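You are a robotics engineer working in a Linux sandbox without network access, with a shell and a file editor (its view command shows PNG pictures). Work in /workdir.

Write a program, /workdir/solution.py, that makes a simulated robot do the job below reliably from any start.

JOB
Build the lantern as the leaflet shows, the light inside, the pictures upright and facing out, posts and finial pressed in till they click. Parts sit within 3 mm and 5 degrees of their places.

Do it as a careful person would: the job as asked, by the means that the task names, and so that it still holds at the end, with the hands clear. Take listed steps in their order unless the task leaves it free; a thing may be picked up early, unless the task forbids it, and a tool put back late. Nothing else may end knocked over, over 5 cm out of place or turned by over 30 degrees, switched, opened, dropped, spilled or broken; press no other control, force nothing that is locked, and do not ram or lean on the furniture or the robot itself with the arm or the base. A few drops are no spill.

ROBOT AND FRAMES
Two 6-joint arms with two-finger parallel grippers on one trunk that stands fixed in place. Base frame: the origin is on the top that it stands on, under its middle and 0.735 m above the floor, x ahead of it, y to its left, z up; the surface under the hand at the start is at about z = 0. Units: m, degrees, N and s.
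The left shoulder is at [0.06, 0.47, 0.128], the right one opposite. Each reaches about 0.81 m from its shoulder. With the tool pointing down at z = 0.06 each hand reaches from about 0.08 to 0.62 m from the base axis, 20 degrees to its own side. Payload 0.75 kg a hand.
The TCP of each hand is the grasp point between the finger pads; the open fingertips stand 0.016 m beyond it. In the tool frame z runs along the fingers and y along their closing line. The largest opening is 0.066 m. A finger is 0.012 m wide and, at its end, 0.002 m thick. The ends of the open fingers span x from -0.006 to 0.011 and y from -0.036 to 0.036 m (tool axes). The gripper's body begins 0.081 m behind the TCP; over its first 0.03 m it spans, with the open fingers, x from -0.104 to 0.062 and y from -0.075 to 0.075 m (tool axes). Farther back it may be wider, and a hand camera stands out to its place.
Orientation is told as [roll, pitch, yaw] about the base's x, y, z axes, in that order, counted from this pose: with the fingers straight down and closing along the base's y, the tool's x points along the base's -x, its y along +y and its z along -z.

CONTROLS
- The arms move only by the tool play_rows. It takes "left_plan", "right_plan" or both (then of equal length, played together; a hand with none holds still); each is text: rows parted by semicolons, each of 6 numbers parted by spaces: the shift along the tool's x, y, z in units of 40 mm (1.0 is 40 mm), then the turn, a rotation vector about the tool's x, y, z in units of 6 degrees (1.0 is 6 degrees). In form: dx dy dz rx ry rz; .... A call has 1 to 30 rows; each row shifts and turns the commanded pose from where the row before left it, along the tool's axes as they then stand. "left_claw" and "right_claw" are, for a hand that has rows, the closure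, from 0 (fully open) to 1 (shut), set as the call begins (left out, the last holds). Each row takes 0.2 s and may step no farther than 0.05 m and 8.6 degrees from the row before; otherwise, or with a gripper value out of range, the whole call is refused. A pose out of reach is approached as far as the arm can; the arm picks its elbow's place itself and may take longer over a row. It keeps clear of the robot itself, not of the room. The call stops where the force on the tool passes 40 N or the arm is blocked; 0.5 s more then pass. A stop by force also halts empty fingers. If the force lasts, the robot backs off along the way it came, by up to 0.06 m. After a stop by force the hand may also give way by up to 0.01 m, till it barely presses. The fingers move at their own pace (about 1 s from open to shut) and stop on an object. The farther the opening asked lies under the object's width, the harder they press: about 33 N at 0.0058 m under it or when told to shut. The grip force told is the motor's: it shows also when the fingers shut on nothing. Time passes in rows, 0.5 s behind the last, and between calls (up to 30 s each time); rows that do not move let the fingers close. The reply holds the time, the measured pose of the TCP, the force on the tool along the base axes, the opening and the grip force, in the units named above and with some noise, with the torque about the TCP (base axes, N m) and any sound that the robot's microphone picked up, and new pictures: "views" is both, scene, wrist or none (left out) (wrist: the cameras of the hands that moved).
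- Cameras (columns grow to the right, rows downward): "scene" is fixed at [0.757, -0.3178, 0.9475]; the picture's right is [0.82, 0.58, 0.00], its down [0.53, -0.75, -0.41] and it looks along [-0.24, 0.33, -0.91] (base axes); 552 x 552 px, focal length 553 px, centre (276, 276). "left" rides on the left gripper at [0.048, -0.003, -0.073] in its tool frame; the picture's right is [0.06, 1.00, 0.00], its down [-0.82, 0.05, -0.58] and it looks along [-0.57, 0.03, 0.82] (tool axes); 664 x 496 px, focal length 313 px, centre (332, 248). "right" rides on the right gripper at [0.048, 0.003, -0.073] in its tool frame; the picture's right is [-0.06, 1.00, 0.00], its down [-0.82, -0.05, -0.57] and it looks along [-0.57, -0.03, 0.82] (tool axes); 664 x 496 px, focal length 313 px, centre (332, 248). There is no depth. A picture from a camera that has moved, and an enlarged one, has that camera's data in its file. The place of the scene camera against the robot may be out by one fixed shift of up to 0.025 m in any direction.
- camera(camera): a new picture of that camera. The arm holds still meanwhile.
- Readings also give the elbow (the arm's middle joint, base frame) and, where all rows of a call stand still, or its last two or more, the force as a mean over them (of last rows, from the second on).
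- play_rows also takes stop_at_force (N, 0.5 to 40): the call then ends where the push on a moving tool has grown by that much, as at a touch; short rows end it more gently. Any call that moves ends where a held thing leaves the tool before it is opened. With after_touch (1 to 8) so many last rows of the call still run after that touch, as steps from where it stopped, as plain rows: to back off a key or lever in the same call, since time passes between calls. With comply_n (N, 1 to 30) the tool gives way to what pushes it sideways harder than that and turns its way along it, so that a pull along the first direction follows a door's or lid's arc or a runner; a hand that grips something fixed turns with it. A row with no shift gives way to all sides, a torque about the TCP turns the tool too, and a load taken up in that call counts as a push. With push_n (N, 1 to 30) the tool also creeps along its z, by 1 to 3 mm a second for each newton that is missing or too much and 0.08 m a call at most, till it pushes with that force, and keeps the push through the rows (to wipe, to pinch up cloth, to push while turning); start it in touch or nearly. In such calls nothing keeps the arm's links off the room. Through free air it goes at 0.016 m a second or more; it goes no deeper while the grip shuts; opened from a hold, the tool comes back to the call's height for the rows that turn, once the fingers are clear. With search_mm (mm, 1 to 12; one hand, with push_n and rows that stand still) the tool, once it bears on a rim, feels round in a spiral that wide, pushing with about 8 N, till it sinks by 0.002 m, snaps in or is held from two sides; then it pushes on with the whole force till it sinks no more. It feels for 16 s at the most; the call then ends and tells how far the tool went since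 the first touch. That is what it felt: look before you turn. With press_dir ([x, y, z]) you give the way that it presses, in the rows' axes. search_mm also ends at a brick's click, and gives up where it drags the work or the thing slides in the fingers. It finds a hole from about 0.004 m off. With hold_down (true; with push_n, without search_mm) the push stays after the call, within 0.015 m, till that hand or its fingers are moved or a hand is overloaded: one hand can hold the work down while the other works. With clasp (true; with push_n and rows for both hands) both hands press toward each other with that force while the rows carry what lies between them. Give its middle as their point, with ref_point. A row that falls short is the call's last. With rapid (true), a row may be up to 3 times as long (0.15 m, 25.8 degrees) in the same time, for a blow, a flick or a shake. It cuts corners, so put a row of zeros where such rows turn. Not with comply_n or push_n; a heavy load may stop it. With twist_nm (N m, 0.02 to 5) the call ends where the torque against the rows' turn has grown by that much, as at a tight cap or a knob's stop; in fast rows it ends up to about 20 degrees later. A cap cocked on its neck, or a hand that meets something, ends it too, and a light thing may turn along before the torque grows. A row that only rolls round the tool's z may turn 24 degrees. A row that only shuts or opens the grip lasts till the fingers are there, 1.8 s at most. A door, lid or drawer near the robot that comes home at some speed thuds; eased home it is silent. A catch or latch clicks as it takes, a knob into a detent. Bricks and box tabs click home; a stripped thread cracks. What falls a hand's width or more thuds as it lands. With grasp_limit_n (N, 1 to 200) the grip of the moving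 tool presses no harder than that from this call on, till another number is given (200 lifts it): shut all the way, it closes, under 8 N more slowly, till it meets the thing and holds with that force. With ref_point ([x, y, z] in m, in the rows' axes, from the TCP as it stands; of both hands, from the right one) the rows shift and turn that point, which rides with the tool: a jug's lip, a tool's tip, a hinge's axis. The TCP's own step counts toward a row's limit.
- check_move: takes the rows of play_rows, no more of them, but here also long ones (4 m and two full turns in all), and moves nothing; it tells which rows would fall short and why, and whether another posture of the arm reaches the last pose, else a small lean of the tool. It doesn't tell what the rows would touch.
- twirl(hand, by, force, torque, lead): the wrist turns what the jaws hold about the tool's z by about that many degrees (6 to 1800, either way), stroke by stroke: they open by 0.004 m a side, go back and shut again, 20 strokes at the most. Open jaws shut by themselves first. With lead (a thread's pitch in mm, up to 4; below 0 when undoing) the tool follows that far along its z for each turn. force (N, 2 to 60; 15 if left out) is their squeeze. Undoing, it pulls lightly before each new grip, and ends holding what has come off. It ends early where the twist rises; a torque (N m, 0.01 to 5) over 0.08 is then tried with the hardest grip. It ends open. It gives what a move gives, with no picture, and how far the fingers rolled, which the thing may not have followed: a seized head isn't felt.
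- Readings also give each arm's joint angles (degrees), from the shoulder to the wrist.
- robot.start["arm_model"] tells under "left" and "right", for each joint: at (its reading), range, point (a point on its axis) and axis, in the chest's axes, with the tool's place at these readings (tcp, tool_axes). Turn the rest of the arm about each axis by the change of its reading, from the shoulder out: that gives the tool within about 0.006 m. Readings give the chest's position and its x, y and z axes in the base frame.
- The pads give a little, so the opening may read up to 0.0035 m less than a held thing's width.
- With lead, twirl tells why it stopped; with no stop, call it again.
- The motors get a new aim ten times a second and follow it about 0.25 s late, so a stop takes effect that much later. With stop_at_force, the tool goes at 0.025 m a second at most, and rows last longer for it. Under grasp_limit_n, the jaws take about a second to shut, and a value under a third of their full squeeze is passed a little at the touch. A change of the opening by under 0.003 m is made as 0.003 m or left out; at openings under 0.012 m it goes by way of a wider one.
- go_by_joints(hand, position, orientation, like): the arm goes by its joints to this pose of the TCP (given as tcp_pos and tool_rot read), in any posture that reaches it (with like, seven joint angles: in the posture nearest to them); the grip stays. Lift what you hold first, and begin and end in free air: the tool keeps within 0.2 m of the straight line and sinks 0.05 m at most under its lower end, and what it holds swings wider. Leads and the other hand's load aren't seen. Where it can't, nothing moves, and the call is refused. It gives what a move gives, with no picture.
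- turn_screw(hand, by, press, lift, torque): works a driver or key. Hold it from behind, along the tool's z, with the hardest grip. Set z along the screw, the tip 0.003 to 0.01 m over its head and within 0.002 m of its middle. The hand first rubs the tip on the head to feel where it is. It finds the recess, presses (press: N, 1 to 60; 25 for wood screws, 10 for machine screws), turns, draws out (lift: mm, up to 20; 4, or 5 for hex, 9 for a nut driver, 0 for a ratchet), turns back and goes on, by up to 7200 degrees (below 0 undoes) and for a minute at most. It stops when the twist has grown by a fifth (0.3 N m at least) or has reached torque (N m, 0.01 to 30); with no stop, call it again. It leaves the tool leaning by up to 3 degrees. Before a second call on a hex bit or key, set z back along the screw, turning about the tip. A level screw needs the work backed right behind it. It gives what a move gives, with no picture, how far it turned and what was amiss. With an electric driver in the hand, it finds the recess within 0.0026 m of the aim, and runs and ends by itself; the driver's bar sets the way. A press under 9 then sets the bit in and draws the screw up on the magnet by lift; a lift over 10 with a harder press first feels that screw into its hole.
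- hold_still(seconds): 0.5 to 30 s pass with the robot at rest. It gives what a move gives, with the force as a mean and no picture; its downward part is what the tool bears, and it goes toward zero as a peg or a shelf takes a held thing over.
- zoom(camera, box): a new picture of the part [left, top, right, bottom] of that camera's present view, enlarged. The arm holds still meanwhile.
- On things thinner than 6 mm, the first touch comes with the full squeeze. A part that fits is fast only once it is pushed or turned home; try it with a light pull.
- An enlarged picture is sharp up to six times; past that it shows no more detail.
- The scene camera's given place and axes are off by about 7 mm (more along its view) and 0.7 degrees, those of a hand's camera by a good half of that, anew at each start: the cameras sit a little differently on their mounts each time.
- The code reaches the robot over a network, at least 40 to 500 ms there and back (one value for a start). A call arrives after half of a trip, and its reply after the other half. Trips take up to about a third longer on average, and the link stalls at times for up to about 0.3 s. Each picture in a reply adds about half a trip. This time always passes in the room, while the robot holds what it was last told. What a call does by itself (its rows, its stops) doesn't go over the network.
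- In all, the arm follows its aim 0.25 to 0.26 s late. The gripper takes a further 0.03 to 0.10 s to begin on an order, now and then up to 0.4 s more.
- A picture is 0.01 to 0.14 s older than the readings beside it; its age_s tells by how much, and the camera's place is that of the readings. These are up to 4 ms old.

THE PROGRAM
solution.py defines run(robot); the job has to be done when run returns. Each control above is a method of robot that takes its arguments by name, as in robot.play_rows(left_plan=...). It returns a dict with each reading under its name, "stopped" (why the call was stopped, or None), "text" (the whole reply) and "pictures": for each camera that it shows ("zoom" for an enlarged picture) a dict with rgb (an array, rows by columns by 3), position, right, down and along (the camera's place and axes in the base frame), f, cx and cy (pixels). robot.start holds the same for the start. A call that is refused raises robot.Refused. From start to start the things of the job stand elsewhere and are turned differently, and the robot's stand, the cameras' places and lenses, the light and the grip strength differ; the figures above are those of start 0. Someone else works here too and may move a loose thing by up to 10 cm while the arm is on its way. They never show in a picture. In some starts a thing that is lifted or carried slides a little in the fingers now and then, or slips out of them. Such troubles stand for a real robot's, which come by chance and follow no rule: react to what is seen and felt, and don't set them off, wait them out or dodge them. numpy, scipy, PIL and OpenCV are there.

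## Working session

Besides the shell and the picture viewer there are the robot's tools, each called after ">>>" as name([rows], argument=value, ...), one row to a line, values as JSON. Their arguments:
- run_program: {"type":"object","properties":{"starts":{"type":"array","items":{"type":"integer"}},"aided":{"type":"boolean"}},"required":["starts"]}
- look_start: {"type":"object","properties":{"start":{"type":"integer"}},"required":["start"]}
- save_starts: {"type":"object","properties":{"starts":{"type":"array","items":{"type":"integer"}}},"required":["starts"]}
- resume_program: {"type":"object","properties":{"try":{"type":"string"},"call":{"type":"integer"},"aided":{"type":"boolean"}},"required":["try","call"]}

Start 0 reads:
time_s: 0.0
left_tcp_pos: [0.3168, 0.1578, 0.2612]
left_tool_rot: [1.0, 0.8, -0.2]
left_contact_force: [-1.2, 0.4, -0.4]
left_wrist_torque: [0.01, 0.02, 0.0]
left_finger_gap: 0.066
left_finger_force: 0.1
left_joint angles: [50.6, 10.4, 0.0, 70.3, 0.0, 100.6, 50.3]
left_elbow: [0.1308, 0.3829, 0.4121]
right_tcp_pos: [0.3289, -0.1236, 0.2221]
right_tool_rot: [-1.0, 0.7, 0.5]
right_contact_force: [0.2, 0.1, -0.1]
right_wrist_torque: [0.0, 0.02, -0.01]
right_finger_gap: 0.066
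right_finger_force: 0.0
right_joint angles: [52.2, 16.8, 0.0, 68.6, 0.0, 95.9, 51.6]
right_elbow: [0.1481, -0.356, 0.3979]
chest position: [-0.0, -0.0, 0.1281]
chest axes: [[1.0, 0.0004, 0.0], [-0.0004, 1.0, 0.0], [0.0, 0.0, 1.0]]
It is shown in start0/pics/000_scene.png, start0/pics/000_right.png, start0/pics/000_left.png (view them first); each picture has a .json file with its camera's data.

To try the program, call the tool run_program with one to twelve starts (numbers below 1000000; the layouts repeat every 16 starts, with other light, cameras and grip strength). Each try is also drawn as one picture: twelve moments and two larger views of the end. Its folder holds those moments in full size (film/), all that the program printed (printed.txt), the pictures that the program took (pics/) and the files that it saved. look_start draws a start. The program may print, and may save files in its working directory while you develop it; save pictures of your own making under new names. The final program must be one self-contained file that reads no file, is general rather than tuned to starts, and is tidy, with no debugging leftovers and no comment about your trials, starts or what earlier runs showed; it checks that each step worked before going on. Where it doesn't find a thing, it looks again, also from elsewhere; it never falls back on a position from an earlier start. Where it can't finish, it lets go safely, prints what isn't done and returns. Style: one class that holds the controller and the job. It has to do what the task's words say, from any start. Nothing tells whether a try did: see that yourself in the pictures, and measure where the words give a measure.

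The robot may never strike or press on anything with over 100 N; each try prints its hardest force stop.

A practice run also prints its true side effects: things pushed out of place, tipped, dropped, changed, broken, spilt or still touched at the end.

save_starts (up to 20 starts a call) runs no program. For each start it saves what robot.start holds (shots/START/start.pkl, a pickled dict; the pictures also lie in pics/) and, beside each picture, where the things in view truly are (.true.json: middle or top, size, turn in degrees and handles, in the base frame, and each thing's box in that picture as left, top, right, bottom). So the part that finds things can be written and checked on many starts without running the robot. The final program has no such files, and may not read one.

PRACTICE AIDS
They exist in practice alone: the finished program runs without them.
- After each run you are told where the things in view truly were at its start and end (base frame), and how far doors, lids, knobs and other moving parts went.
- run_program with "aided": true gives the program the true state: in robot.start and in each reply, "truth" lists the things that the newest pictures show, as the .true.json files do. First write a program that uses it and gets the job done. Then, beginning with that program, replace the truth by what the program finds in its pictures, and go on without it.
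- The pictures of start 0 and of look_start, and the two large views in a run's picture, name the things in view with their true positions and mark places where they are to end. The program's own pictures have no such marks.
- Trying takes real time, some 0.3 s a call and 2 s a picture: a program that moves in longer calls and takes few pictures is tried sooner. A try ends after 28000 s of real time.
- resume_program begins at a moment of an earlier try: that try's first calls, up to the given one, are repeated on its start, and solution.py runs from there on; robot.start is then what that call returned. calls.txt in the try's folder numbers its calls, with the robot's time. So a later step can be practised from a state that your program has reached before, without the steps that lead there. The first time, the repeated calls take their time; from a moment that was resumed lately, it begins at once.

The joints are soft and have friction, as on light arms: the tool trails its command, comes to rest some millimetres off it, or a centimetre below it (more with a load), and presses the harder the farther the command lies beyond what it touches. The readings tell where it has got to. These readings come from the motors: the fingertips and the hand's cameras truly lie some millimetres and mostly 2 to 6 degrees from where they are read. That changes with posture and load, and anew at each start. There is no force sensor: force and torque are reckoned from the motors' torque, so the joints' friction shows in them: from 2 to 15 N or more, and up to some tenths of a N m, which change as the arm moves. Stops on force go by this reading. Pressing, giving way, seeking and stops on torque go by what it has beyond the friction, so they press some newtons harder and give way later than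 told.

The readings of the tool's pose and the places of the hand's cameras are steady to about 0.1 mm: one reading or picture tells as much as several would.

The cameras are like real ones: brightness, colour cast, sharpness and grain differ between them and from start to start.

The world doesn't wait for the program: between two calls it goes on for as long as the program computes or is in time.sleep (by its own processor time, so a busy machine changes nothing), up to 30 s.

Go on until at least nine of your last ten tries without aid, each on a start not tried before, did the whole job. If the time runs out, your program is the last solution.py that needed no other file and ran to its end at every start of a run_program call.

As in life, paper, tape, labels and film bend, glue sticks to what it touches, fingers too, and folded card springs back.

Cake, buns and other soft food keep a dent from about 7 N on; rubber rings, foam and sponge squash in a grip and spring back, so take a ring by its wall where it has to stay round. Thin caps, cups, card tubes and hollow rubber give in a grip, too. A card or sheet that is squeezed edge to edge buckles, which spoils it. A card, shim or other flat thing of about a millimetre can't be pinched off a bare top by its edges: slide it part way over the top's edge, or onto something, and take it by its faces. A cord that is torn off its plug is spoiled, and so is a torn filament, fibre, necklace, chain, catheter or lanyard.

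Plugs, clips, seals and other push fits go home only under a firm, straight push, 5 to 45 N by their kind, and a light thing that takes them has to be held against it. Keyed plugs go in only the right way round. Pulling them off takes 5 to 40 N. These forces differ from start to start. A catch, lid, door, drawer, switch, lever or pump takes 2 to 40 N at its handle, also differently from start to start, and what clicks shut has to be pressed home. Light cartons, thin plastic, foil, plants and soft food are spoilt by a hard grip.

```bash
cd /workdir; ls -laR . | head -50; cat start0/pics/*.json; nproc; free -g; python3 -V; pip list 2>/dev/null
```

```text
.:
total 16
drwxr-xr-x  4 agent agent 4096 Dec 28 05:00 .
drwxr-xr-x 22 root  root  4096 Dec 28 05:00 ..
drwxr-xr-x  2 agent agent 4096 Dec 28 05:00 pics
drwxr-xr-x  3 agent agent 4096 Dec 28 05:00 start0

./pics:
total 8
drwxr-xr-x 2 agent agent 4096 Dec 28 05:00 .
drwxr-xr-x 4 agent agent 4096 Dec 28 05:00 ..

./start0:
total 12
drwxr-xr-x 3 agent agent 4096 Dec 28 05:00 .
drwxr-xr-x 4 agent agent 4096 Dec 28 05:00 ..
drwxr-xr-x 2 agent agent 4096 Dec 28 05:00 pics

./start0/pics:
total 1528
drwxr-xr-x 2 agent agent   4096 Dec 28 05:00 .
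drwxr-xr-x 3 agent agent   4096 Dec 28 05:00 ..
-rw-r--r-- 1 agent agent    197 Jan  1  1970 000_left.json
-rw-r--r-- 1 agent agent 469742 Jan  1  1970 000_left.png
-rw-r--r-- 1 agent agent    201 Jan  1  1970 000_right.json
-rw-r--r-- 1 agent agent 470122 Jan  1  1970 000_right.png
-rw-r--r-- 1 agent agent    196 Jan  1  1970 000_scene.json
-rw-r--r-- 1 agent agent 600590 Jan  1  1970 000_scene.png
{"position": [0.2702, 0.155, 0.3353], "right": [-0.0565, 0.9983, 0.0175], "down": [0.8244, 0.0367, 0.5649], "along": [0.5632, 0.0463, -0.8251], "f": 313.0, "cx": 332.0, "cy": 248.0, "age_s": 0.026}{"position": [0.2822, -0.1199, 0.2948], "right": [0.0495, 0.9986, -0.0181], "down": [0.8241, -0.0306, 0.5656], "along": [0.5643, -0.0429, -0.8245], "f": 313.0, "cx": 332.0, "cy": 248.0, "age_s": 0.037}{"position": [0.757, -0.3178, 0.9475], "right": [0.8174, 0.5761, 0.0], "down": [0.5257, -0.7459, -0.409], "along": [-0.2356, 0.3343, -0.9125], "f": 553.4, "cx": 276.0, "cy": 276.0, "age_s": 0.079}2
               total        used        free      shared  buff/cache   available
Mem:               3           0           3           0           0           3
Swap:              0           0           0
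Python 3.13.15
```

View /workdir/start0/pics/000_scene.png

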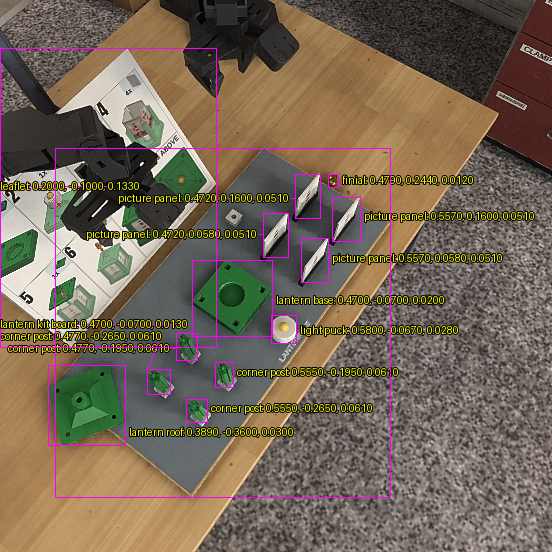

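View /workdir/start0/pics/000_right.png

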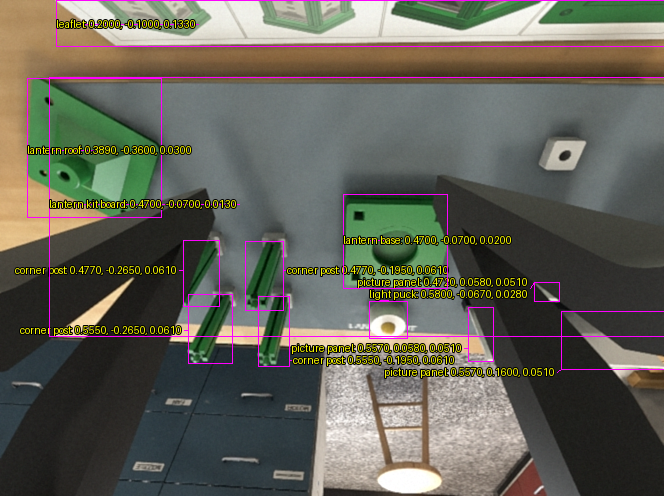

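View /workdir/start0/pics/000_left.png

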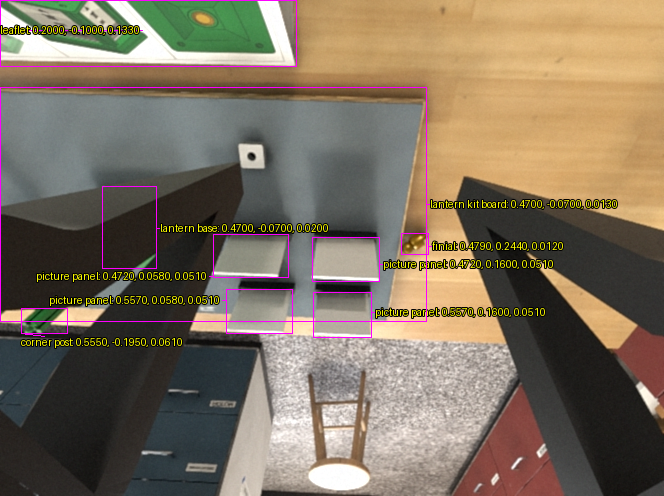

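>>> save_starts(starts=[0,1,2,3,4,5,6,7,8,9,10,11,12,13,14,15])

```text
shots/0: start.pkl, pics/000_scene.true.json, pics/000_right.true.json, pics/000_left.true.json
shots/1: start.pkl, pics/000_scene.true.json, pics/000_right.true.json, pics/000_left.true.json
shots/2: start.pkl, pics/000_scene.true.json, pics/000_right.true.json, pics/000_left.true.json
shots/3: start.pkl, pics/000_scene.true.json, pics/000_right.true.json, pics/000_left.true.json
shots/4: start.pkl, pics/000_scene.true.json, pics/000_right.true.json, pics/000_left.true.json
shots/5: start.pkl, pics/000_scene.true.json, pics/000_right.true.json, pics/000_left.true.json
shots/6: start.pkl, pics/000_scene.true.json, pics/000_right.true.json, pics/000_left.true.json
shots/7: start.pkl, pics/000_scene.true.json, pics/000_right.true.json, pics/000_left.true.json
shots/8: start.pkl, pics/000_scene.true.json, pics/000_right.true.json, pics/000_left.true.json
shots/9: start.pkl, pics/000_scene.true.json, pics/000_right.true.json, pics/000_left.true.json
shots/10: start.pkl, pics/000_scene.true.json, pics/000_right.true.json, pics/000_left.true.json
shots/11: start.pkl, pics/000_scene.true.json, pics/000_right.true.json, pics/000_left.true.json
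shots/12: start.pkl, pics/000_scene.true.json, pics/000_right.true.json, pics/000_left.true.json
shots/13: start.pkl, pics/000_scene.true.json, pics/000_right.true.json, pics/000_left.true.json
shots/14: start.pkl, pics/000_scene.true.json, pics/000_right.true.json, pics/000_left.true.json
shots/15: start.pkl, pics/000_scene.true.json, pics/000_right.true.json, pics/000_left.true.json
```

>>> look_start(start=1)

```text
time_s: 0.0
left_tcp_pos: [0.3368, 0.1046, 0.2217]
left_tool_rot: [1.1, 0.9, -0.2]
left_contact_force: [0.0, 0.2, 0.5]
left_wrist_torque: [0.0, 0.01, -0.02]
left_finger_gap: 0.066
left_finger_force: 0.0
left_joint angles: [52.8, 21.5, 0.0, 61.6, 0.1, 98.3, 52.6]
left_elbow: [0.16, 0.338, 0.385]
right_tcp_pos: [0.2841, -0.7558, 0.2135]
right_tool_rot: [1.1, 1.1, -0.3]
right_contact_force: [-0.8, -0.7, 0.7]
right_wrist_torque: [0.02, -0.02, 0.02]
right_finger_gap: 0.066
right_finger_force: 0.0
right_joint angles: [-51.8, 1.8, 0.0, 90.7, -0.2, 89.1, -51.6]
right_elbow: [0.1021, -0.5242, 0.4261]
chest position: [-0.0001, -0.0, 0.1281]
chest axes: [[1.0, 0.0, 0.0], [0.0, 1.0, 0.0], [0.0, 0.0, 1.0]]
pictures: runs/002_start1/pics/000_scene.png, runs/002_start1/pics/000_right.png, runs/002_start1/pics/000_left.png
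```

```bash
cd /workdir; cat shots/0/pics/000_scene.true.json; echo; python3 -c "
import pickle
s=pickle.load(open('shots/0/start.pkl','rb'))
for k,v in s.items():
    if k=='pictures':
        for c,p in v.items(): print(c,{a:(b if a!='rgb' else b.shape) for a,b in p.items()})
    else: print(k,v)
"; python3 -c "
import numpy,scipy,cv2,PIL;print(numpy.__version__,scipy.__version__,cv2.__version__,PIL.__version__)
try:
    import matplotlib; print('mpl')
except Exception as e: print(e)
"; ls runs runs/*
```

```text
{"time_s": 0.0, "things": [{"name": "light puck", "centre": [0.58, -0.067, 0.028], "size": [0.044, 0.044, 0.034], "yaw": 23.0, "tilt": 0, "foot_top_z": [0.011, 0.045], "box": [271, 315, 296, 343]}, {"name": "picture panel", "centre": [0.557, 0.058, 0.051], "size": [0.067, 0.003, 0.079], "yaw": 90.0, "tilt": 3, "foot_top_z": [0.011, 0.09], "box": [301, 238, 328, 282]}, {"name": "picture panel", "centre": [0.557, 0.16, 0.051], "size": [0.067, 0.003, 0.079], "yaw": 90.0, "tilt": 3, "foot_top_z": [0.011, 0.09], "box": [332, 197, 360, 241]}, {"name": "picture panel", "centre": [0.472, 0.058, 0.051], "size": [0.067, 0.003, 0.079], "yaw": 90.0, "tilt": 3, "foot_top_z": [0.011, 0.09], "box": [263, 213, 288, 257]}, {"name": "picture panel", "centre": [0.472, 0.16, 0.051], "size": [0.067, 0.003, 0.079], "yaw": 90.0, "tilt": 3, "foot_top_z": [0.011, 0.09], "box": [295, 174, 320, 218]}, {"name": "lantern roof", "centre": [0.389, -0.36, 0.03], "size": [0.104, 0.104, 0.038], "yaw": -33.0, "tilt": 0, "foot_top_z": [0.011, 0.049], "box": [48, 365, 125, 445]}, {"name": "corner post", "centre": [0.555, -0.195, 0.061], "size": [0.016, 0.016, 0.096], "yaw": 90.0, "tilt": 0, "foot_top_z": [0.013, 0.109], "box": [215, 362, 233, 387]}, {"name": "corner post", "centre": [0.555, -0.265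, 0.061], "size": [0.016, 0.016, 0.096], "yaw": 90.0, "tilt": 0, "foot_top_z": [0.013, 0.109], "box": [186, 399, 207, 422]}, {"name": "corner post", "centre": [0.477, -0.195, 0.061], "size": [0.016, 0.016, 0.096], "yaw": 90.0, "tilt": 0, "foot_top_z": [0.013, 0.109], "box": [176, 333, 197, 360]}, {"name": "corner post", "centre": [0.477, -0.265, 0.061], "size": [0.016, 0.016, 0.096], "yaw": 90.0, "tilt": 0, "foot_top_z": [0.013, 0.109], "box": [147, 369, 170, 394]}, {"name": "finial", "centre": [0.479, 0.244, 0.012], "size": [0.018, 0.018, 0.036], "yaw": 75.0, "tilt": 68, "foot_top_z": [-0.006, 0.029], "box": [328, 174, 338, 187]}, {"name": "leaflet", "centre": [0.2, -0.1, 0.133], "size": [0.41, 0.193, 0.265], "yaw": 90.0, "tilt": 0, "foot_top_z": [0.0, 0.265], "box": [0, 48, 216, 347]}, {"name": "lantern base", "centre": [0.47, -0.07, 0.02], "size": [0.104, 0.104, 0.018], "yaw": 90.0, "tilt": 0, "foot_top_z": [0.011, 0.029], "box": [192, 260, 272, 336]}, {"name": "lantern kit board", "centre": [0.47, -0.07, 0.013], "size": [0.6, 0.3, 0.025], "yaw": 90.0, "tilt": 0, "foot_top_z": [0.0, 0.025], "box": [55, 148, 390, 497]}]}
stopped None
text time_s: 0.0
left_tcp_pos: [0.3168, 0.1578, 0.2612]
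left_tool_rot: [1.0, 0.8, -0.2]
left_contact_force: [-1.2, 0.4, -0.4]
left_wrist_torque: [0.01, 0.02, 0.0]
left_finger_gap: 0.066
left_finger_force: 0.1
left_joint angles: [50.6, 10.4, 0.0, 70.3, 0.0, 100.6, 50.3]
left_elbow: [0.1308, 0.3829, 0.4121]
right_tcp_pos: [0.3289, -0.1236, 0.2221]
right_tool_rot: [-1.0, 0.7, 0.5]
right_contact_force: [0.2, 0.1, -0.1]
right_wrist_torque: [0.0, 0.02, -0.01]
right_finger_gap: 0.066
right_finger_force: 0.0
right_joint angles: [52.2, 16.8, 0.0, 68.6, 0.0, 95.9, 51.6]
right_elbow: [0.1481, -0.356, 0.3979]
chest position: [-0.0, -0.0, 0.1281]
chest axes: [[1.0, 0.0004, 0.0], [-0.0004, 1.0, 0.0], [0.0, 0.0, 1.0]]
time_s 0.0
left_tcp_pos [0.3168, 0.1578, 0.2612]
left_tool_rot [1.0, 0.8, -0.2]
left_contact_force [-1.2, 0.4, -0.4]
left_wrist_torque [0.01, 0.02, 0.0]
left_finger_gap 0.066
left_finger_force 0.1
left_joint angles [50.6, 10.4, 0.0, 70.3, 0.0, 100.6, 50.3]
left_elbow [0.1308, 0.3829, 0.4121]
right_tcp_pos [0.3289, -0.1236, 0.2221]
right_tool_rot [-1.0, 0.7, 0.5]
right_contact_force [0.2, 0.1, -0.1]
right_wrist_torque [0.0, 0.02, -0.01]
right_finger_gap 0.066
right_finger_force 0.0
right_joint angles [52.2, 16.8, 0.0, 68.6, 0.0, 95.9, 51.6]
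right_elbow [0.1481, -0.356, 0.3979]
chest position [-0.0, -0.0, 0.1281]
chest axes [[1.0, 0.0004, 0.0], [-0.0004, 1.0, 0.0], [0.0, 0.0, 1.0]]
scene {'position': array([ 0.757 , -0.3178,  0.9475]), 'right': array([0.8174, 0.5761, 0.    ]), 'down': array([ 0.5257, -0.7459, -0.409 ]), 'along': array([-0.2356,  0.3343, -0.9125]), 'f': 553.4, 'cx': 276.0, 'cy': 276.0, 'age_s': 0.079, 'rgb': (552, 552, 3)}
right {'position': array([ 0.2822, -0.1199,  0.2948]), 'right': array([ 0.0495,  0.9986, -0.0181]), 'down': array([ 0.8241, -0.0306,  0.5656]), 'along': array([ 0.5643, -0.0429, -0.8245]), 'f': 313.0, 'cx': 332.0, 'cy': 248.0, 'age_s': 0.037, 'rgb': (496, 664, 3)}
left {'position': array([0.2702, 0.155 , 0.3353]), 'right': array([-0.0565,  0.9983,  0.0175]), 'down': array([0.8244, 0.0367, 0.5649]), 'along': array([ 0.5632,  0.0463, -0.8251]), 'f': 313.0, 'cx': 332.0, 'cy': 248.0, 'age_s': 0.026, 'rgb': (496, 664, 3)}
arm_model {'left': {'at': [50.59, 10.41, 0.0, 70.3, 0.0, 100.6, 50.32], 'range': [[-175.0, 175.0], [-104.0, 70.0], [0.0, 0.0], [2.0, 178.0], [-175.0, 175.0], [-105.0, 126.0], [-175.0, 175.0]], 'point': [[0.06, 0.47, -0.048], [0.06, 0.47, 0.0], [0.06, 0.47, 0.0], [0.1316, 0.3829, 0.2843], [0.2569, 0.2304, 0.3166], [0.3195, 0.1541, 0.3328], [0.318, 0.156, 0.2281]], 'axis': [[0.0, 0.0, -1.0], [0.7726, 0.6348, 0.0], [0.0, 0.0, 0.0], [0.7726, 0.6348, 0.0], [-0.6265, 0.7625, -0.1614], [0.7726, 0.6349, 0.0001], [0.0145, -0.0178, 0.9997]], 'slides': [False, False, False, False, False, False, False], 'tcp': [0.3167, 0.1577, 0.1331], 'tool_axes': [[-0.9999, 0.0038, 0.0138], [0.004, 0.9998, 0.0177], [-0.0137, 0.0178, -0.9997]]}, 'right': {'at': [52.15, 16.83, 0.0, 68.56, 0.02, 95.87, 51.58], 'range': [[-175.0, 175.0], [-104.0, 70.0], [0.0, 0.0], [2.0, 178.0], [-175.0, 175.0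], [-105.0, 126.0], [-175.0, 175.0]], 'point': [[0.06, -0.47, -0.048], [0.06, -0.47, 0.0], [0.06, -0.47, 0.0], [0.1483, -0.3564, 0.2699], [0.2706, -0.199, 0.286], [0.3317, -0.1203, 0.294], [0.3303, -0.1221, 0.1893]], 'axis': [[0.0, 0.0, 1.0], [-0.7897, 0.6135, 0.0], [0.0, 0.0, 0.0], [-0.7897, 0.6135, 0.0], [0.6116, 0.7871, 0.0803], [-0.7897, 0.6135, 0.0003], [-0.0137, -0.0172, -0.9998]], 'slides': [False, False, False, False, False, False, False], 'tcp': [0.3291, -0.1237, 0.0943], 'tool_axes': [[-0.9999, -0.0092, 0.0131], [-0.0094, 0.9998, -0.017], [-0.0129, -0.0172, -0.9998]]}}
2.3.5 1.16.1 4.12.0 12.3.0
No module named 'matplotlib'
runs:
002_start1

runs/002_start1:
pics
```

View /workdir/runs/002_start1/pics/000_scene.png

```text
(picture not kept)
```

```bash
cd /workdir; mkdir -p v; cat > tools_m.py <<'E'
import pickle, numpy as np, cv2, json
from PIL import Image
S=[pickle.load(open(f'shots/{i}/start.pkl','rb')) for i in range(16)]
for k in range(2):
    ims=[]
    for i in range(8*k,8*k+8):
        im=S[i]['pictures']['scene']['rgb'].copy()
        im=cv2.resize(im,(500,500),interpolation=cv2.INTER_AREA)
        cv2.putText(im,str(i),(5,25),0,0.9,(255,255,0),2)
        ims.append(im)
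    Image.fromarray(np.vstack([np.hstack(ims[:4]),np.hstack(ims[4:])])).save(f'v/m{k}.png')
for i in range(16):
    s=S[i]; p=s['pictures']['scene']
    print('==',i,p['position'],p['along'],p['f'],p['rgb'].shape,s['left_tcp_pos'],s['right_tcp_pos'], s['pictures']['left']['f'], s['pictures']['left']['rgb'].shape, s['arm_model']['left']['point'][0])
    seen={}
    for c in ['scene','left','right']:
        for t in json.load(open(f'shots/{i}/pics/000_{c}.true.json'))['things']:
            seen[(t['name'],tuple(t['centre']))]=t
    for k,t in sorted(seen.items()):
        print('   ',t['name'],t['centre'],t['size'],t['yaw'],t['tilt'],t['foot_top_z'])
E
python3 tools_m.py
```

```text
== 0 [ 0.757  -0.3178  0.9475] [-0.2356  0.3343 -0.9125] 553.4 (552, 552, 3) [0.3168, 0.1578, 0.2612] [0.3289, -0.1236, 0.2221] 313.0 (496, 664, 3) [0.06, 0.47, -0.048]
    corner post [0.477, -0.265, 0.061] [0.016, 0.016, 0.096] 90.0 0 [0.013, 0.109]
    corner post [0.477, -0.195, 0.061] [0.016, 0.016, 0.096] 90.0 0 [0.013, 0.109]
    corner post [0.555, -0.265, 0.061] [0.016, 0.016, 0.096] 90.0 0 [0.013, 0.109]
    corner post [0.555, -0.195, 0.061] [0.016, 0.016, 0.096] 90.0 0 [0.013, 0.109]
    finial [0.479, 0.244, 0.012] [0.018, 0.018, 0.036] 75.0 68 [-0.006, 0.029]
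    lantern base [0.47, -0.07, 0.02] [0.104, 0.104, 0.018] 90.0 0 [0.011, 0.029]
    lantern kit board [0.47, -0.07, 0.013] [0.6, 0.3, 0.025] 90.0 0 [0.0, 0.025]
    lantern roof [0.389, -0.36, 0.03] [0.104, 0.104, 0.038] -33.0 0 [0.011, 0.049]
    leaflet [0.2, -0.1, 0.133] [0.41, 0.193, 0.265] 90.0 0 [0.0, 0.265]
    light puck [0.58, -0.067, 0.028] [0.044, 0.044, 0.034] 23.0 0 [0.011, 0.045]
    picture panel [0.472, 0.058, 0.051] [0.067, 0.003, 0.079] 90.0 3 [0.011, 0.09]
    picture panel [0.472, 0.16, 0.051] [0.067, 0.003, 0.079] 90.0 3 [0.011, 0.09]
    picture panel [0.557, 0.058, 0.051] [0.067, 0.003, 0.079] 90.0 3 [0.011, 0.09]
    picture panel [0.557, 0.16, 0.051] [0.067, 0.003, 0.079] 90.0 3 [0.011, 0.09]
== 1 [ 0.775  -0.2506  1.1345] [-0.178  0.008 -0.984] 429.8 (552, 552, 3) [0.3368, 0.1046, 0.2217] [0.2841, -0.7558, 0.2135] 313.0 (496, 664, 3) [0.06, 0.47, -0.048]
    corner post [0.477, -0.315, 0.061] [0.016, 0.016, 0.096] 90.0 0 [0.013, 0.109]
    corner post [0.477, -0.245, 0.061] [0.016, 0.016, 0.096] 90.0 0 [0.013, 0.109]
    corner post [0.555, -0.315, 0.061] [0.016, 0.016, 0.096] 90.0 0 [0.013, 0.109]
    corner post [0.555, -0.245, 0.061] [0.016, 0.016, 0.096] 90.0 0 [0.013, 0.109]
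    finial [0.431, -0.218, 0.02] [0.018, 0.018, 0.036] -33.0 90 [0.009, 0.03]
    lantern base [0.47, -0.12, 0.02] [0.104, 0.104, 0.018] 90.0 0 [0.011, 0.029]
    lantern kit board [0.47, -0.12, 0.013] [0.6, 0.3, 0.025] 90.0 0 [0.0, 0.025]
    lantern roof [0.38, -0.315, 0.03] [0.104, 0.104, 0.038] 90.0 0 [0.011, 0.049]
    leaflet [0.186, -0.109, 0.133] [0.41, 0.193, 0.265] 91.0 0 [0.0, 0.265]
    light puck [0.647, 0.041, 0.017] [0.044, 0.044, 0.034] 152.0 0 [0.0, 0.034]
    picture panel [0.472, 0.008, 0.051] [0.067, 0.003, 0.079] 90.0 3 [0.011, 0.09]
    picture panel [0.472, 0.11, 0.051] [0.067, 0.003, 0.079] 90.0 3 [0.011, 0.09]
    picture panel [0.557, 0.008, 0.051] [0.067, 0.003, 0.079] 90.0 3 [0.011, 0.09]
    picture panel [0.557, 0.11, 0.051] [0.067, 0.003, 0.079] 90.0 3 [0.011, 0.09]
== 2 [ 0.9385 -0.8533  0.8331] [-0.3439  0.7265 -0.5949] 720.9 (552, 552, 3) [0.3149, 0.1603, 0.2236] [0.3196, -0.7238, 0.2147] 313.0 (496, 664, 3) [0.06, 0.47, -0.048]
    corner post [0.477, -0.265, 0.061] [0.016, 0.016, 0.096] 90.0 0 [0.013, 0.109]
    corner post [0.477, -0.195, 0.061] [0.016, 0.016, 0.096] 90.0 0 [0.013, 0.109]
    corner post [0.555, -0.265, 0.061] [0.016, 0.016, 0.096] 90.0 0 [0.013, 0.109]
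    corner post [0.555, -0.195, 0.061] [0.016, 0.016, 0.096] 90.0 0 [0.013, 0.109]
    finial [0.337, 0.089, 0.02] [0.018, 0.018, 0.036] -74.0 90 [0.009, 0.03]
    lantern base [0.47, -0.07, 0.02] [0.104, 0.104, 0.018] 90.0 0 [0.011, 0.029]
    lantern kit board [0.47, -0.07, 0.013] [0.6, 0.3, 0.025] 90.0 0 [0.0, 0.025]
    lantern roof [0.38, -0.265, 0.03] [0.104, 0.104, 0.038] 90.0 0 [0.011, 0.049]
    leaflet [0.166, -0.08, 0.133] [0.41, 0.193, 0.265] 92.0 0 [0.0, 0.265]
    light puck [0.638, -0.032, 0.023] [0.044, 0.044, 0.034] -43.0 19 [-0.003, 0.048]
    picture panel [0.472, 0.058, 0.051] [0.067, 0.003, 0.079] 90.0 3 [0.011, 0.09]
    picture panel [0.472, 0.16, 0.051] [0.067, 0.003, 0.079] 90.0 3 [0.011, 0.09]
    picture panel [0.557, 0.058, 0.051] [0.067, 0.003, 0.079] 90.0 3 [0.011, 0.09]
    picture panel [0.557, 0.16, 0.051] [0.067, 0.003, 0.079] 90.0 3 [0.011, 0.09]
== 3 [0.8092 0.019  1.0857] [-0.2964 -0.1534 -0.9426] 531.6 (552, 552, 3) [0.326, 0.137, 0.2578] [0.327, -0.7162, 0.2148] 313.0 (496, 664, 3) [0.06, 0.47, -0.048]
    corner post [0.477, -0.265, 0.061] [0.016, 0.016, 0.096] 90.0 0 [0.013, 0.109]
    corner post [0.477, -0.195, 0.061] [0.016, 0.016, 0.096] 90.0 0 [0.013, 0.109]
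    corner post [0.555, -0.265, 0.061] [0.016, 0.016, 0.096] 90.0 0 [0.013, 0.109]
    corner post [0.555, -0.195, 0.061] [0.016, 0.016, 0.096] 90.0 0 [0.013, 0.109]
    finial [0.393, 0.225, 0.02] [0.018, 0.018, 0.036] 132.0 90 [0.009, 0.03]
    lantern base [0.47, -0.07, 0.02] [0.104, 0.104, 0.018] 90.0 0 [0.011, 0.029]
    lantern kit board [0.47, -0.07, 0.013] [0.6, 0.3, 0.025] 90.0 0 [0.0, 0.025]
    lantern roof [0.498, -0.361, 0.03] [0.104, 0.104, 0.038] -155.0 0 [0.011, 0.049]
    leaflet [0.174, -0.084, 0.133] [0.41, 0.193, 0.265] 88.0 0 [0.0, 0.265]
    light puck [0.592, -0.068, 0.028] [0.044, 0.044, 0.034] 162.0 0 [0.011, 0.045]
    picture panel [0.472, 0.058, 0.051] [0.067, 0.003, 0.079] 90.0 3 [0.011, 0.09]
    picture panel [0.472, 0.16, 0.051] [0.067, 0.003, 0.079] 90.0 3 [0.011, 0.09]
    picture panel [0.557, 0.058, 0.051] [0.067, 0.003, 0.079] 90.0 3 [0.011, 0.09]
    picture panel [0.557, 0.16, 0.051] [0.067, 0.003, 0.079] 90.0 3 [0.011, 0.09]
== 4 [ 0.8248 -0.345   1.2864] [-0.2903  0.1206 -0.9493] 478.0 (552, 552, 3) [0.3211, 0.7219, 0.2131] [0.3299, -0.7134, 0.2142] 313.0 (496, 664, 3) [0.06, 0.47, -0.048]
    corner post [0.477, -0.215, 0.061] [0.016, 0.016, 0.096] 90.0 0 [0.013, 0.109]
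    corner post [0.477, -0.145, 0.061] [0.016, 0.016, 0.096] 90.0 0 [0.013, 0.109]
    corner post [0.555, -0.215, 0.061] [0.016, 0.016, 0.096] 90.0 0 [0.013, 0.109]
    corner post [0.555, -0.145, 0.061] [0.016, 0.016, 0.096] 90.0 0 [0.013, 0.109]
    finial [0.39, -0.06, 0.02] [0.018, 0.018, 0.036] -25.0 90 [0.009, 0.03]
    lantern roof [0.452, -0.312, 0.03] [0.104, 0.104, 0.038] -33.0 0 [0.011, 0.049]
    light puck [0.595, 0.002, 0.028] [0.044, 0.044, 0.034] -98.0 0 [0.011, 0.045]
    picture panel [0.472, 0.108, 0.051] [0.067, 0.003, 0.079] 90.0 3 [0.011, 0.09]
    picture panel [0.472, 0.21, 0.051] [0.067, 0.003, 0.079] 90.0 3 [0.011, 0.09]
    picture panel [0.557, 0.108, 0.051] [0.067, 0.003, 0.079] 90.0 3 [0.011, 0.09]
    picture panel [0.557, 0.21, 0.051] [0.067, 0.003, 0.079] 90.0 3 [0.011, 0.09]
== 5 [0.7863 0.2199 1.1237] [-0.3038 -0.076  -0.9497] 409.4 (552, 552, 3) [0.3648, 0.6667, 0.2122] [0.2923, -0.1999, 0.3028] 313.0 (496, 664, 3) [0.06, 0.47, -0.048]
    corner post [0.477, -0.315, 0.061] [0.016, 0.016, 0.096] 90.0 0 [0.013, 0.109]
    corner post [0.477, -0.245, 0.061] [0.016, 0.016, 0.096] 90.0 0 [0.013, 0.109]
    corner post [0.555, -0.315, 0.061] [0.016, 0.016, 0.096] 90.0 0 [0.013, 0.109]
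    corner post [0.555, -0.245, 0.061] [0.016, 0.016, 0.096] 90.0 0 [0.013, 0.109]
    finial [0.322, 0.038, 0.02] [0.018, 0.018, 0.036] 127.0 90 [0.009, 0.03]
    lantern base [0.47, -0.12, 0.02] [0.104, 0.104, 0.018] 90.0 0 [0.011, 0.029]
    lantern kit board [0.47, -0.12, 0.013] [0.6, 0.3, 0.025] 90.0 0 [0.0, 0.025]
    lantern roof [0.38, -0.315, 0.03] [0.104, 0.104, 0.038] 90.0 0 [0.011, 0.049]
    leaflet [0.174, -0.099, 0.133] [0.41, 0.193, 0.265] 89.0 0 [0.0, 0.265]
    light puck [0.333, -0.216, 0.028] [0.044, 0.044, 0.034] -173.0 0 [0.011, 0.045]
    picture panel [0.472, 0.008, 0.051] [0.067, 0.003, 0.079] 90.0 3 [0.011, 0.09]
    picture panel [0.472, 0.11, 0.051] [0.067, 0.003, 0.079] 90.0 3 [0.011, 0.09]
    picture panel [0.557, 0.008, 0.051] [0.067, 0.003, 0.079] 90.0 3 [0.011, 0.09]
    picture panel [0.557, 0.11, 0.051] [0.067, 0.003, 0.079] 90.0 3 [0.011, 0.09]
== 6 [ 0.6989 -0.1342  0.9585] [-0.0733  0.1678 -0.9831] 537.7 (552, 552, 3) [0.3667, 0.1997, 0.2234] [0.3393, -0.092, 0.2219] 313.0 (496, 664, 3) [0.06, 0.47, -0.048]
    corner post [0.477, -0.165, 0.061] [0.016, 0.016, 0.096] 90.0 0 [0.013, 0.109]
    corner post [0.477, -0.095, 0.061] [0.016, 0.016, 0.096] 90.0 0 [0.013, 0.109]
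    corner post [0.555, -0.165, 0.061] [0.016, 0.016, 0.096] 90.0 0 [0.013, 0.109]
    corner post [0.555, -0.095, 0.061] [0.016, 0.016, 0.096] 90.0 0 [0.013, 0.109]
    finial [0.601, 0.217, 0.02] [0.018, 0.018, 0.036] 65.0 90 [0.009, 0.03]
    lantern base [0.47, 0.03, 0.02] [0.104, 0.104, 0.018] 90.0 0 [0.011, 0.029]
    lantern kit board [0.47, 0.03, 0.013] [0.6, 0.3, 0.025] 90.0 0 [0.0, 0.025]
    lantern roof [0.373, -0.098, 0.03] [0.104, 0.104, 0.038] -95.0 0 [0.011, 0.049]
    leaflet [0.177, 0.01, 0.133] [0.41, 0.193, 0.265] 88.0 0 [0.0, 0.265]
    light puck [0.538, -0.259, 0.028] [0.044, 0.044, 0.034] -43.0 0 [0.011, 0.045]
    picture panel [0.472, 0.158, 0.051] [0.067, 0.003, 0.079] 90.0 3 [0.011, 0.09]
    picture panel [0.472, 0.26, 0.051] [0.067, 0.003, 0.079] 90.0 3 [0.011, 0.09]
    picture panel [0.557, 0.158, 0.051] [0.067, 0.003, 0.079] 90.0 3 [0.011, 0.09]
    picture panel [0.557, 0.26, 0.051] [0.067, 0.003, 0.079] 90.0 3 [0.011, 0.09]
== 7 [ 0.8178 -0.2572  1.1511] [-0.2285 -0.0134 -0.9734] 452.3 (552, 552, 3) [0.3289, 0.1284, 0.2225] [0.3174, -0.7282, 0.2733] 313.0 (496, 664, 3) [0.06, 0.47, -0.048]
    corner post [0.477, -0.265, 0.061] [0.016, 0.016, 0.096] 90.0 0 [0.013, 0.109]
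    corner post [0.477, -0.195, 0.061] [0.016, 0.016, 0.096] 90.0 0 [0.013, 0.109]
    corner post [0.555, -0.265, 0.061] [0.016, 0.016, 0.096] 90.0 0 [0.013, 0.109]
    corner post [0.555, -0.195, 0.061] [0.016, 0.016, 0.096] 90.0 0 [0.013, 0.109]
    finial [0.462, 0.254, 0.009] [0.018, 0.018, 0.036] 36.0 90 [-0.004, 0.022]
    lantern base [0.47, -0.07, 0.02] [0.104, 0.104, 0.018] 90.0 0 [0.011, 0.029]
    lantern kit board [0.47, -0.07, 0.013] [0.6, 0.3, 0.025] 90.0 0 [0.0, 0.025]
    lantern roof [0.376, -0.231, 0.03] [0.104, 0.104, 0.038] 75.0 0 [0.011, 0.049]
    leaflet [0.185, -0.066, 0.133] [0.41, 0.193, 0.265] 86.0 0 [0.0, 0.265]
    light puck [0.638, -0.24, 0.023] [0.044, 0.044, 0.034] -171.0 19 [-0.001, 0.047]
    picture panel [0.472, 0.058, 0.051] [0.067, 0.003, 0.079] 90.0 3 [0.011, 0.09]
    picture panel [0.472, 0.16, 0.051] [0.067, 0.003, 0.079] 90.0 3 [0.011, 0.09]
    picture panel [0.557, 0.058, 0.051] [0.067, 0.003, 0.079] 90.0 3 [0.011, 0.09]
    picture panel [0.557, 0.16, 0.051] [0.067, 0.003, 0.079] 90.0 3 [0.011, 0.09]
== 8 [ 0.8283 -0.1749  0.9296] [-0.2766  0.1219 -0.9532] 529.5 (552, 552, 3) [0.3493, 0.0482, 0.2205] [0.2794, -0.2175, 0.316] 313.0 (496, 664, 3) [0.06, 0.47, -0.048]
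    corner post [0.477, -0.265, 0.061] [0.016, 0.016, 0.096] 90.0 0 [0.013, 0.109]
    corner post [0.477, -0.195, 0.061] [0.016, 0.016, 0.096] 90.0 0 [0.013, 0.109]
    corner post [0.555, -0.265, 0.061] [0.016, 0.016, 0.096] 90.0 0 [0.013, 0.109]
    corner post [0.555, -0.195, 0.061] [0.016, 0.016, 0.096] 90.0 0 [0.013, 0.109]
    finial [0.421, -0.149, 0.02] [0.018, 0.018, 0.036] -98.0 90 [0.009, 0.03]
    lantern base [0.47, -0.07, 0.02] [0.104, 0.104, 0.018] 90.0 0 [0.011, 0.029]
    lantern kit board [0.47, -0.07, 0.013] [0.6, 0.3, 0.025] 90.0 0 [0.0, 0.025]
    lantern roof [0.38, -0.265, 0.03] [0.104, 0.104, 0.038] 90.0 0 [0.011, 0.049]
    leaflet [0.162, -0.059, 0.133] [0.41, 0.193, 0.265] 89.0 0 [0.0, 0.265]
    light puck [0.522, -0.355, 0.028] [0.044, 0.044, 0.034] -38.0 0 [0.011, 0.045]
    picture panel [0.472, 0.058, 0.051] [0.067, 0.003, 0.079] 90.0 3 [0.011, 0.09]
    picture panel [0.472, 0.16, 0.051] [0.067, 0.003, 0.079] 90.0 3 [0.011, 0.09]
    picture panel [0.557, 0.058, 0.051] [0.067, 0.003, 0.079] 90.0 3 [0.011, 0.09]
    picture panel [0.557, 0.16, 0.051] [0.067, 0.003, 0.079] 90.0 3 [0.011, 0.09]
== 9 [ 0.7594 -0.234   1.0935] [-0.2095  0.0049 -0.9778] 416.2 (552, 552, 3) [0.3182, 0.1543, 0.2228] [0.3251, -0.7199, 0.2621] 313.0 (496, 664, 3) [0.06, 0.47, -0.048]
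    corner post [0.477, -0.265, 0.061] [0.016, 0.016, 0.096] 90.0 0 [0.013, 0.109]
    corner post [0.477, -0.195, 0.061] [0.016, 0.016, 0.096] 90.0 0 [0.013, 0.109]
    corner post [0.555, -0.265, 0.061] [0.016, 0.016, 0.096] 90.0 0 [0.013, 0.109]
    corner post [0.555, -0.195, 0.061] [0.016, 0.016, 0.096] 90.0 0 [0.013, 0.109]
    finial [0.652, 0.122, 0.009] [0.018, 0.018, 0.036] 174.0 90 [-0.002, 0.019]
    lantern base [0.47, -0.07, 0.02] [0.104, 0.104, 0.018] 90.0 0 [0.011, 0.029]
    lantern kit board [0.47, -0.07, 0.013] [0.6, 0.3, 0.025] 90.0 0 [0.0, 0.025]
    lantern roof [0.543, -0.346, 0.03] [0.104, 0.104, 0.038] 2.0 0 [0.011, 0.049]
    leaflet [0.194, -0.042, 0.133] [0.41, 0.193, 0.265] 88.0 0 [0.0, 0.265]
    light puck [0.359, 0.003, 0.028] [0.044, 0.044, 0.034] 102.0 0 [0.011, 0.045]
    picture panel [0.472, 0.058, 0.051] [0.067, 0.003, 0.079] 90.0 3 [0.011, 0.09]
    picture panel [0.472, 0.16, 0.051] [0.067, 0.003, 0.079] 90.0 3 [0.011, 0.09]
    picture panel [0.557, 0.058, 0.051] [0.067, 0.003, 0.079] 90.0 3 [0.011, 0.09]
    picture panel [0.557, 0.16, 0.051] [0.067, 0.003, 0.079] 90.0 3 [0.011, 0.09]
== 10 [ 0.7364 -0.3322  1.1033] [-0.2622  0.1061 -0.9592] 394.2 (552, 552, 3) [0.323, 0.1435, 0.2231] [0.3105, -0.7324, 0.2152] 313.0 (496, 664, 3) [0.06, 0.47, -0.048]
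    corner post [0.477, -0.265, 0.061] [0.016, 0.016, 0.096] 90.0 0 [0.013, 0.109]
    corner post [0.477, -0.195, 0.061] [0.016, 0.016, 0.096] 90.0 0 [0.013, 0.109]
    corner post [0.555, -0.265, 0.061] [0.016, 0.016, 0.096] 90.0 0 [0.013, 0.109]
    corner post [0.555, -0.195, 0.061] [0.016, 0.016, 0.096] 90.0 0 [0.013, 0.109]
    finial [0.641, -0.054, 0.009] [0.018, 0.018, 0.036] 120.0 90 [-0.002, 0.019]
    lantern base [0.47, -0.07, 0.02] [0.104, 0.104, 0.018] 90.0 0 [0.011, 0.029]
    lantern kit board [0.47, -0.07, 0.013] [0.6, 0.3, 0.025] 90.0 0 [0.0, 0.025]
    lantern roof [0.469, -0.359, 0.03] [0.104, 0.104, 0.038] 172.0 0 [0.011, 0.049]
    leaflet [0.179, -0.045, 0.133] [0.41, 0.193, 0.265] 89.0 0 [0.0, 0.265]
    light puck [0.356, -0.009, 0.028] [0.044, 0.044, 0.034] -139.0 0 [0.011, 0.045]
    picture panel [0.472, 0.058, 0.051] [0.067, 0.003, 0.079] 90.0 3 [0.011, 0.09]
    picture panel [0.472, 0.16, 0.051] [0.067, 0.003, 0.079] 90.0 3 [0.011, 0.09]
    picture panel [0.557, 0.058, 0.051] [0.067, 0.003, 0.079] 90.0 3 [0.011, 0.09]
    picture panel [0.557, 0.16, 0.051] [0.067, 0.003, 0.079] 90.0 3 [0.011, 0.09]
== 11 [ 0.7209 -0.0962  1.1329] [-0.2096 -0.0042 -0.9778] 371.1 (552, 552, 3) [0.3675, 0.1994, 0.2234] [0.3572, -0.6804, 0.2535] 313.0 (496, 664, 3) [0.06, 0.47, -0.048]
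    corner post [0.477, -0.215, 0.061] [0.016, 0.016, 0.096] 90.0 0 [0.013, 0.109]
    corner post [0.477, -0.145, 0.061] [0.016, 0.016, 0.096] 90.0 0 [0.013, 0.109]
    corner post [0.555, -0.215, 0.061] [0.016, 0.016, 0.096] 90.0 0 [0.013, 0.109]
    corner post [0.555, -0.145, 0.061] [0.016, 0.016, 0.096] 90.0 0 [0.013, 0.109]
    finial [0.393, 0.263, 0.02] [0.018, 0.018, 0.036] -65.0 90 [0.009, 0.03]
    lantern base [0.47, -0.02, 0.02] [0.104, 0.104, 0.018] 90.0 0 [0.011, 0.029]
    lantern kit board [0.47, -0.02, 0.013] [0.6, 0.3, 0.025] 90.0 0 [0.0, 0.025]
    lantern roof [0.388, -0.181, 0.03] [0.104, 0.104, 0.038] -72.0 0 [0.011, 0.049]
    leaflet [0.165, -0.039, 0.133] [0.41, 0.193, 0.265] 93.0 0 [0.0, 0.265]
    light puck [0.606, 0.1, 0.028] [0.044, 0.044, 0.034] -15.0 0 [0.011, 0.045]
    picture panel [0.472, 0.108, 0.051] [0.067, 0.003, 0.079] 90.0 3 [0.011, 0.09]
    picture panel [0.472, 0.21, 0.051] [0.067, 0.003, 0.079] 90.0 3 [0.011, 0.09]
    picture panel [0.557, 0.108, 0.051] [0.067, 0.003, 0.079] 90.0 3 [0.011, 0.09]
    picture panel [0.557, 0.21, 0.051] [0.067, 0.003, 0.079] 90.0 3 [0.011, 0.09]
== 12 [ 0.8081 -0.4728  1.0592] [-0.3645  0.2934 -0.8838] 402.7 (552, 552, 3) [0.3215, 0.1466, 0.2226] [0.3312, -0.7113, 0.212] 313.0 (496, 664, 3) [0.06, 0.47, -0.048]
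    corner post [0.477, -0.265, 0.061] [0.016, 0.016, 0.096] 90.0 0 [0.013, 0.109]
    corner post [0.477, -0.195, 0.061] [0.016, 0.016, 0.096] 90.0 0 [0.013, 0.109]
    corner post [0.555, -0.265, 0.061] [0.016, 0.016, 0.096] 90.0 0 [0.013, 0.109]
    corner post [0.555, -0.195, 0.061] [0.016, 0.016, 0.096] 90.0 0 [0.013, 0.109]
    finial [0.609, 0.111, 0.02] [0.018, 0.018, 0.036] -106.0 90 [0.009, 0.03]
    lantern base [0.47, -0.07, 0.02] [0.104, 0.104, 0.018] 90.0 0 [0.011, 0.029]
    lantern kit board [0.47, -0.07, 0.013] [0.6, 0.3, 0.025] 90.0 0 [0.0, 0.025]
    lantern roof [0.479, -0.364, 0.03] [0.104, 0.104, 0.038] -70.0 0 [0.011, 0.049]
    leaflet [0.187, -0.064, 0.133] [0.41, 0.193, 0.265] 93.0 0 [0.0, 0.265]
    light puck [0.376, 0.109, 0.028] [0.044, 0.044, 0.034] -75.0 0 [0.011, 0.045]
    picture panel [0.472, 0.058, 0.051] [0.067, 0.003, 0.079] 90.0 3 [0.011, 0.09]
    picture panel [0.472, 0.16, 0.051] [0.067, 0.003, 0.079] 90.0 3 [0.011, 0.09]
    picture panel [0.557, 0.058, 0.051] [0.067, 0.003, 0.079] 90.0 3 [0.011, 0.09]
    picture panel [0.557, 0.16, 0.051] [0.067, 0.003, 0.079] 90.0 3 [0.011, 0.09]
== 13 [ 0.9251 -0.3532  0.8774] [-0.4546  0.4547 -0.7659] 605.5 (552, 552, 3) [0.3327, 0.7094, 0.2153] [0.3633, -0.2049, 0.2229] 313.0 (496, 664, 3) [0.06, 0.47, -0.048]
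    corner post [0.477, -0.265, 0.061] [0.016, 0.016, 0.096] 90.0 0 [0.013, 0.109]
    corner post [0.477, -0.195, 0.061] [0.016, 0.016, 0.096] 90.0 0 [0.013, 0.109]
    corner post [0.555, -0.265, 0.061] [0.016, 0.016, 0.096] 90.0 0 [0.013, 0.109]
    corner post [0.555, -0.195, 0.061] [0.016, 0.016, 0.096] 90.0 0 [0.013, 0.109]
    finial [0.526, 0.107, 0.02] [0.018, 0.018, 0.036] -78.0 90 [0.009, 0.03]
    lantern base [0.47, -0.07, 0.02] [0.104, 0.104, 0.018] 90.0 0 [0.011, 0.029]
    lantern kit board [0.47, -0.07, 0.013] [0.6, 0.3, 0.025] 90.0 0 [0.0, 0.025]
    lantern roof [0.374, -0.223, 0.03] [0.104, 0.104, 0.038] 10.0 0 [0.011, 0.049]
    leaflet [0.18, -0.089, 0.133] [0.41, 0.193, 0.265] 91.0 0 [0.0, 0.265]
    light puck [0.582, -0.079, 0.028] [0.044, 0.044, 0.034] -105.0 0 [0.011, 0.045]
    picture panel [0.472, 0.058, 0.051] [0.067, 0.003, 0.079] 90.0 3 [0.011, 0.09]
    picture panel [0.472, 0.16, 0.051] [0.067, 0.003, 0.079] 90.0 3 [0.011, 0.09]
    picture panel [0.557, 0.058, 0.051] [0.067, 0.003, 0.079] 90.0 3 [0.011, 0.09]
    picture panel [0.557, 0.16, 0.051] [0.067, 0.003, 0.079] 90.0 3 [0.011, 0.09]
== 14 [ 0.7581 -0.2426  1.1099] [-0.2208 -0.0083 -0.9753] 448.7 (552, 552, 3) [0.3173, 0.1563, 0.2682] [0.3422, -0.7003, 0.2699] 313.0 (496, 664, 3) [0.06, 0.47, -0.048]
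    corner post [0.477, -0.265, 0.061] [0.016, 0.016, 0.096] 90.0 0 [0.013, 0.109]
    corner post [0.477, -0.195, 0.061] [0.016, 0.016, 0.096] 90.0 0 [0.013, 0.109]
    corner post [0.555, -0.265, 0.061] [0.016, 0.016, 0.096] 90.0 0 [0.013, 0.109]
    corner post [0.555, -0.195, 0.061] [0.016, 0.016, 0.096] 90.0 0 [0.013, 0.109]
    finial [0.505, 0.242, 0.011] [0.018, 0.018, 0.036] 94.0 110 [-0.004, 0.026]
    lantern base [0.47, -0.07, 0.02] [0.104, 0.104, 0.018] 90.0 0 [0.011, 0.029]
    lantern kit board [0.47, -0.07, 0.013] [0.6, 0.3, 0.025] 90.0 0 [0.0, 0.025]
    lantern roof [0.362, -0.251, 0.03] [0.104, 0.104, 0.038] 1.0 0 [0.011, 0.049]
    leaflet [0.187, -0.071, 0.133] [0.41, 0.193, 0.265] 87.0 0 [0.0, 0.265]
    light puck [0.399, 0.12, 0.028] [0.044, 0.044, 0.034] -9.0 0 [0.011, 0.045]
    picture panel [0.472, 0.058, 0.051] [0.067, 0.003, 0.079] 90.0 3 [0.011, 0.09]
    picture panel [0.472, 0.16, 0.051] [0.067, 0.003, 0.079] 90.0 3 [0.011, 0.09]
    picture panel [0.557, 0.058, 0.051] [0.067, 0.003, 0.079] 90.0 3 [0.011, 0.09]
    picture panel [0.557, 0.16, 0.051] [0.067, 0.003, 0.079] 90.0 3 [0.011, 0.09]
== 15 [ 0.8316 -0.4386  1.0928] [-0.3756  0.2355 -0.8964] 397.0 (552, 552, 3) [0.3673, 0.1992, 0.2229] [0.3303, -0.7144, 0.2621] 313.0 (496, 664, 3) [0.06, 0.47, -0.048]
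    corner post [0.477, -0.265, 0.061] [0.016, 0.016, 0.096] 90.0 0 [0.013, 0.109]
    corner post [0.477, -0.195, 0.061] [0.016, 0.016, 0.096] 90.0 0 [0.013, 0.109]
    corner post [0.555, -0.265, 0.061] [0.016, 0.016, 0.096] 90.0 0 [0.013, 0.109]
    corner post [0.555, -0.195, 0.061] [0.016, 0.016, 0.096] 90.0 0 [0.013, 0.109]
    finial [0.561, 0.225, 0.02] [0.018, 0.018, 0.036] -155.0 90 [0.009, 0.03]
    lantern base [0.47, -0.07, 0.02] [0.104, 0.104, 0.018] 90.0 0 [0.011, 0.029]
    lantern kit board [0.47, -0.07, 0.013] [0.6, 0.3, 0.025] 90.0 0 [0.0, 0.025]
    lantern roof [0.522, -0.352, 0.03] [0.104, 0.104, 0.038] -16.0 0 [0.011, 0.049]
    leaflet [0.178, -0.08, 0.133] [0.41, 0.193, 0.265] 95.0 0 [0.0, 0.265]
    light puck [0.631, -0.028, 0.024] [0.044, 0.044, 0.034] -178.0 27 [-0.001, 0.05]
    picture panel [0.472, 0.058, 0.051] [0.067, 0.003, 0.079] 90.0 3 [0.011, 0.09]
    picture panel [0.472, 0.16, 0.051] [0.067, 0.003, 0.079] 90.0 3 [0.011, 0.09]
    picture panel [0.557, 0.058, 0.051] [0.067, 0.003, 0.079] 90.0 3 [0.011, 0.09]
    picture panel [0.557, 0.16, 0.051] [0.067, 0.003, 0.079] 90.0 3 [0.011, 0.09]
```

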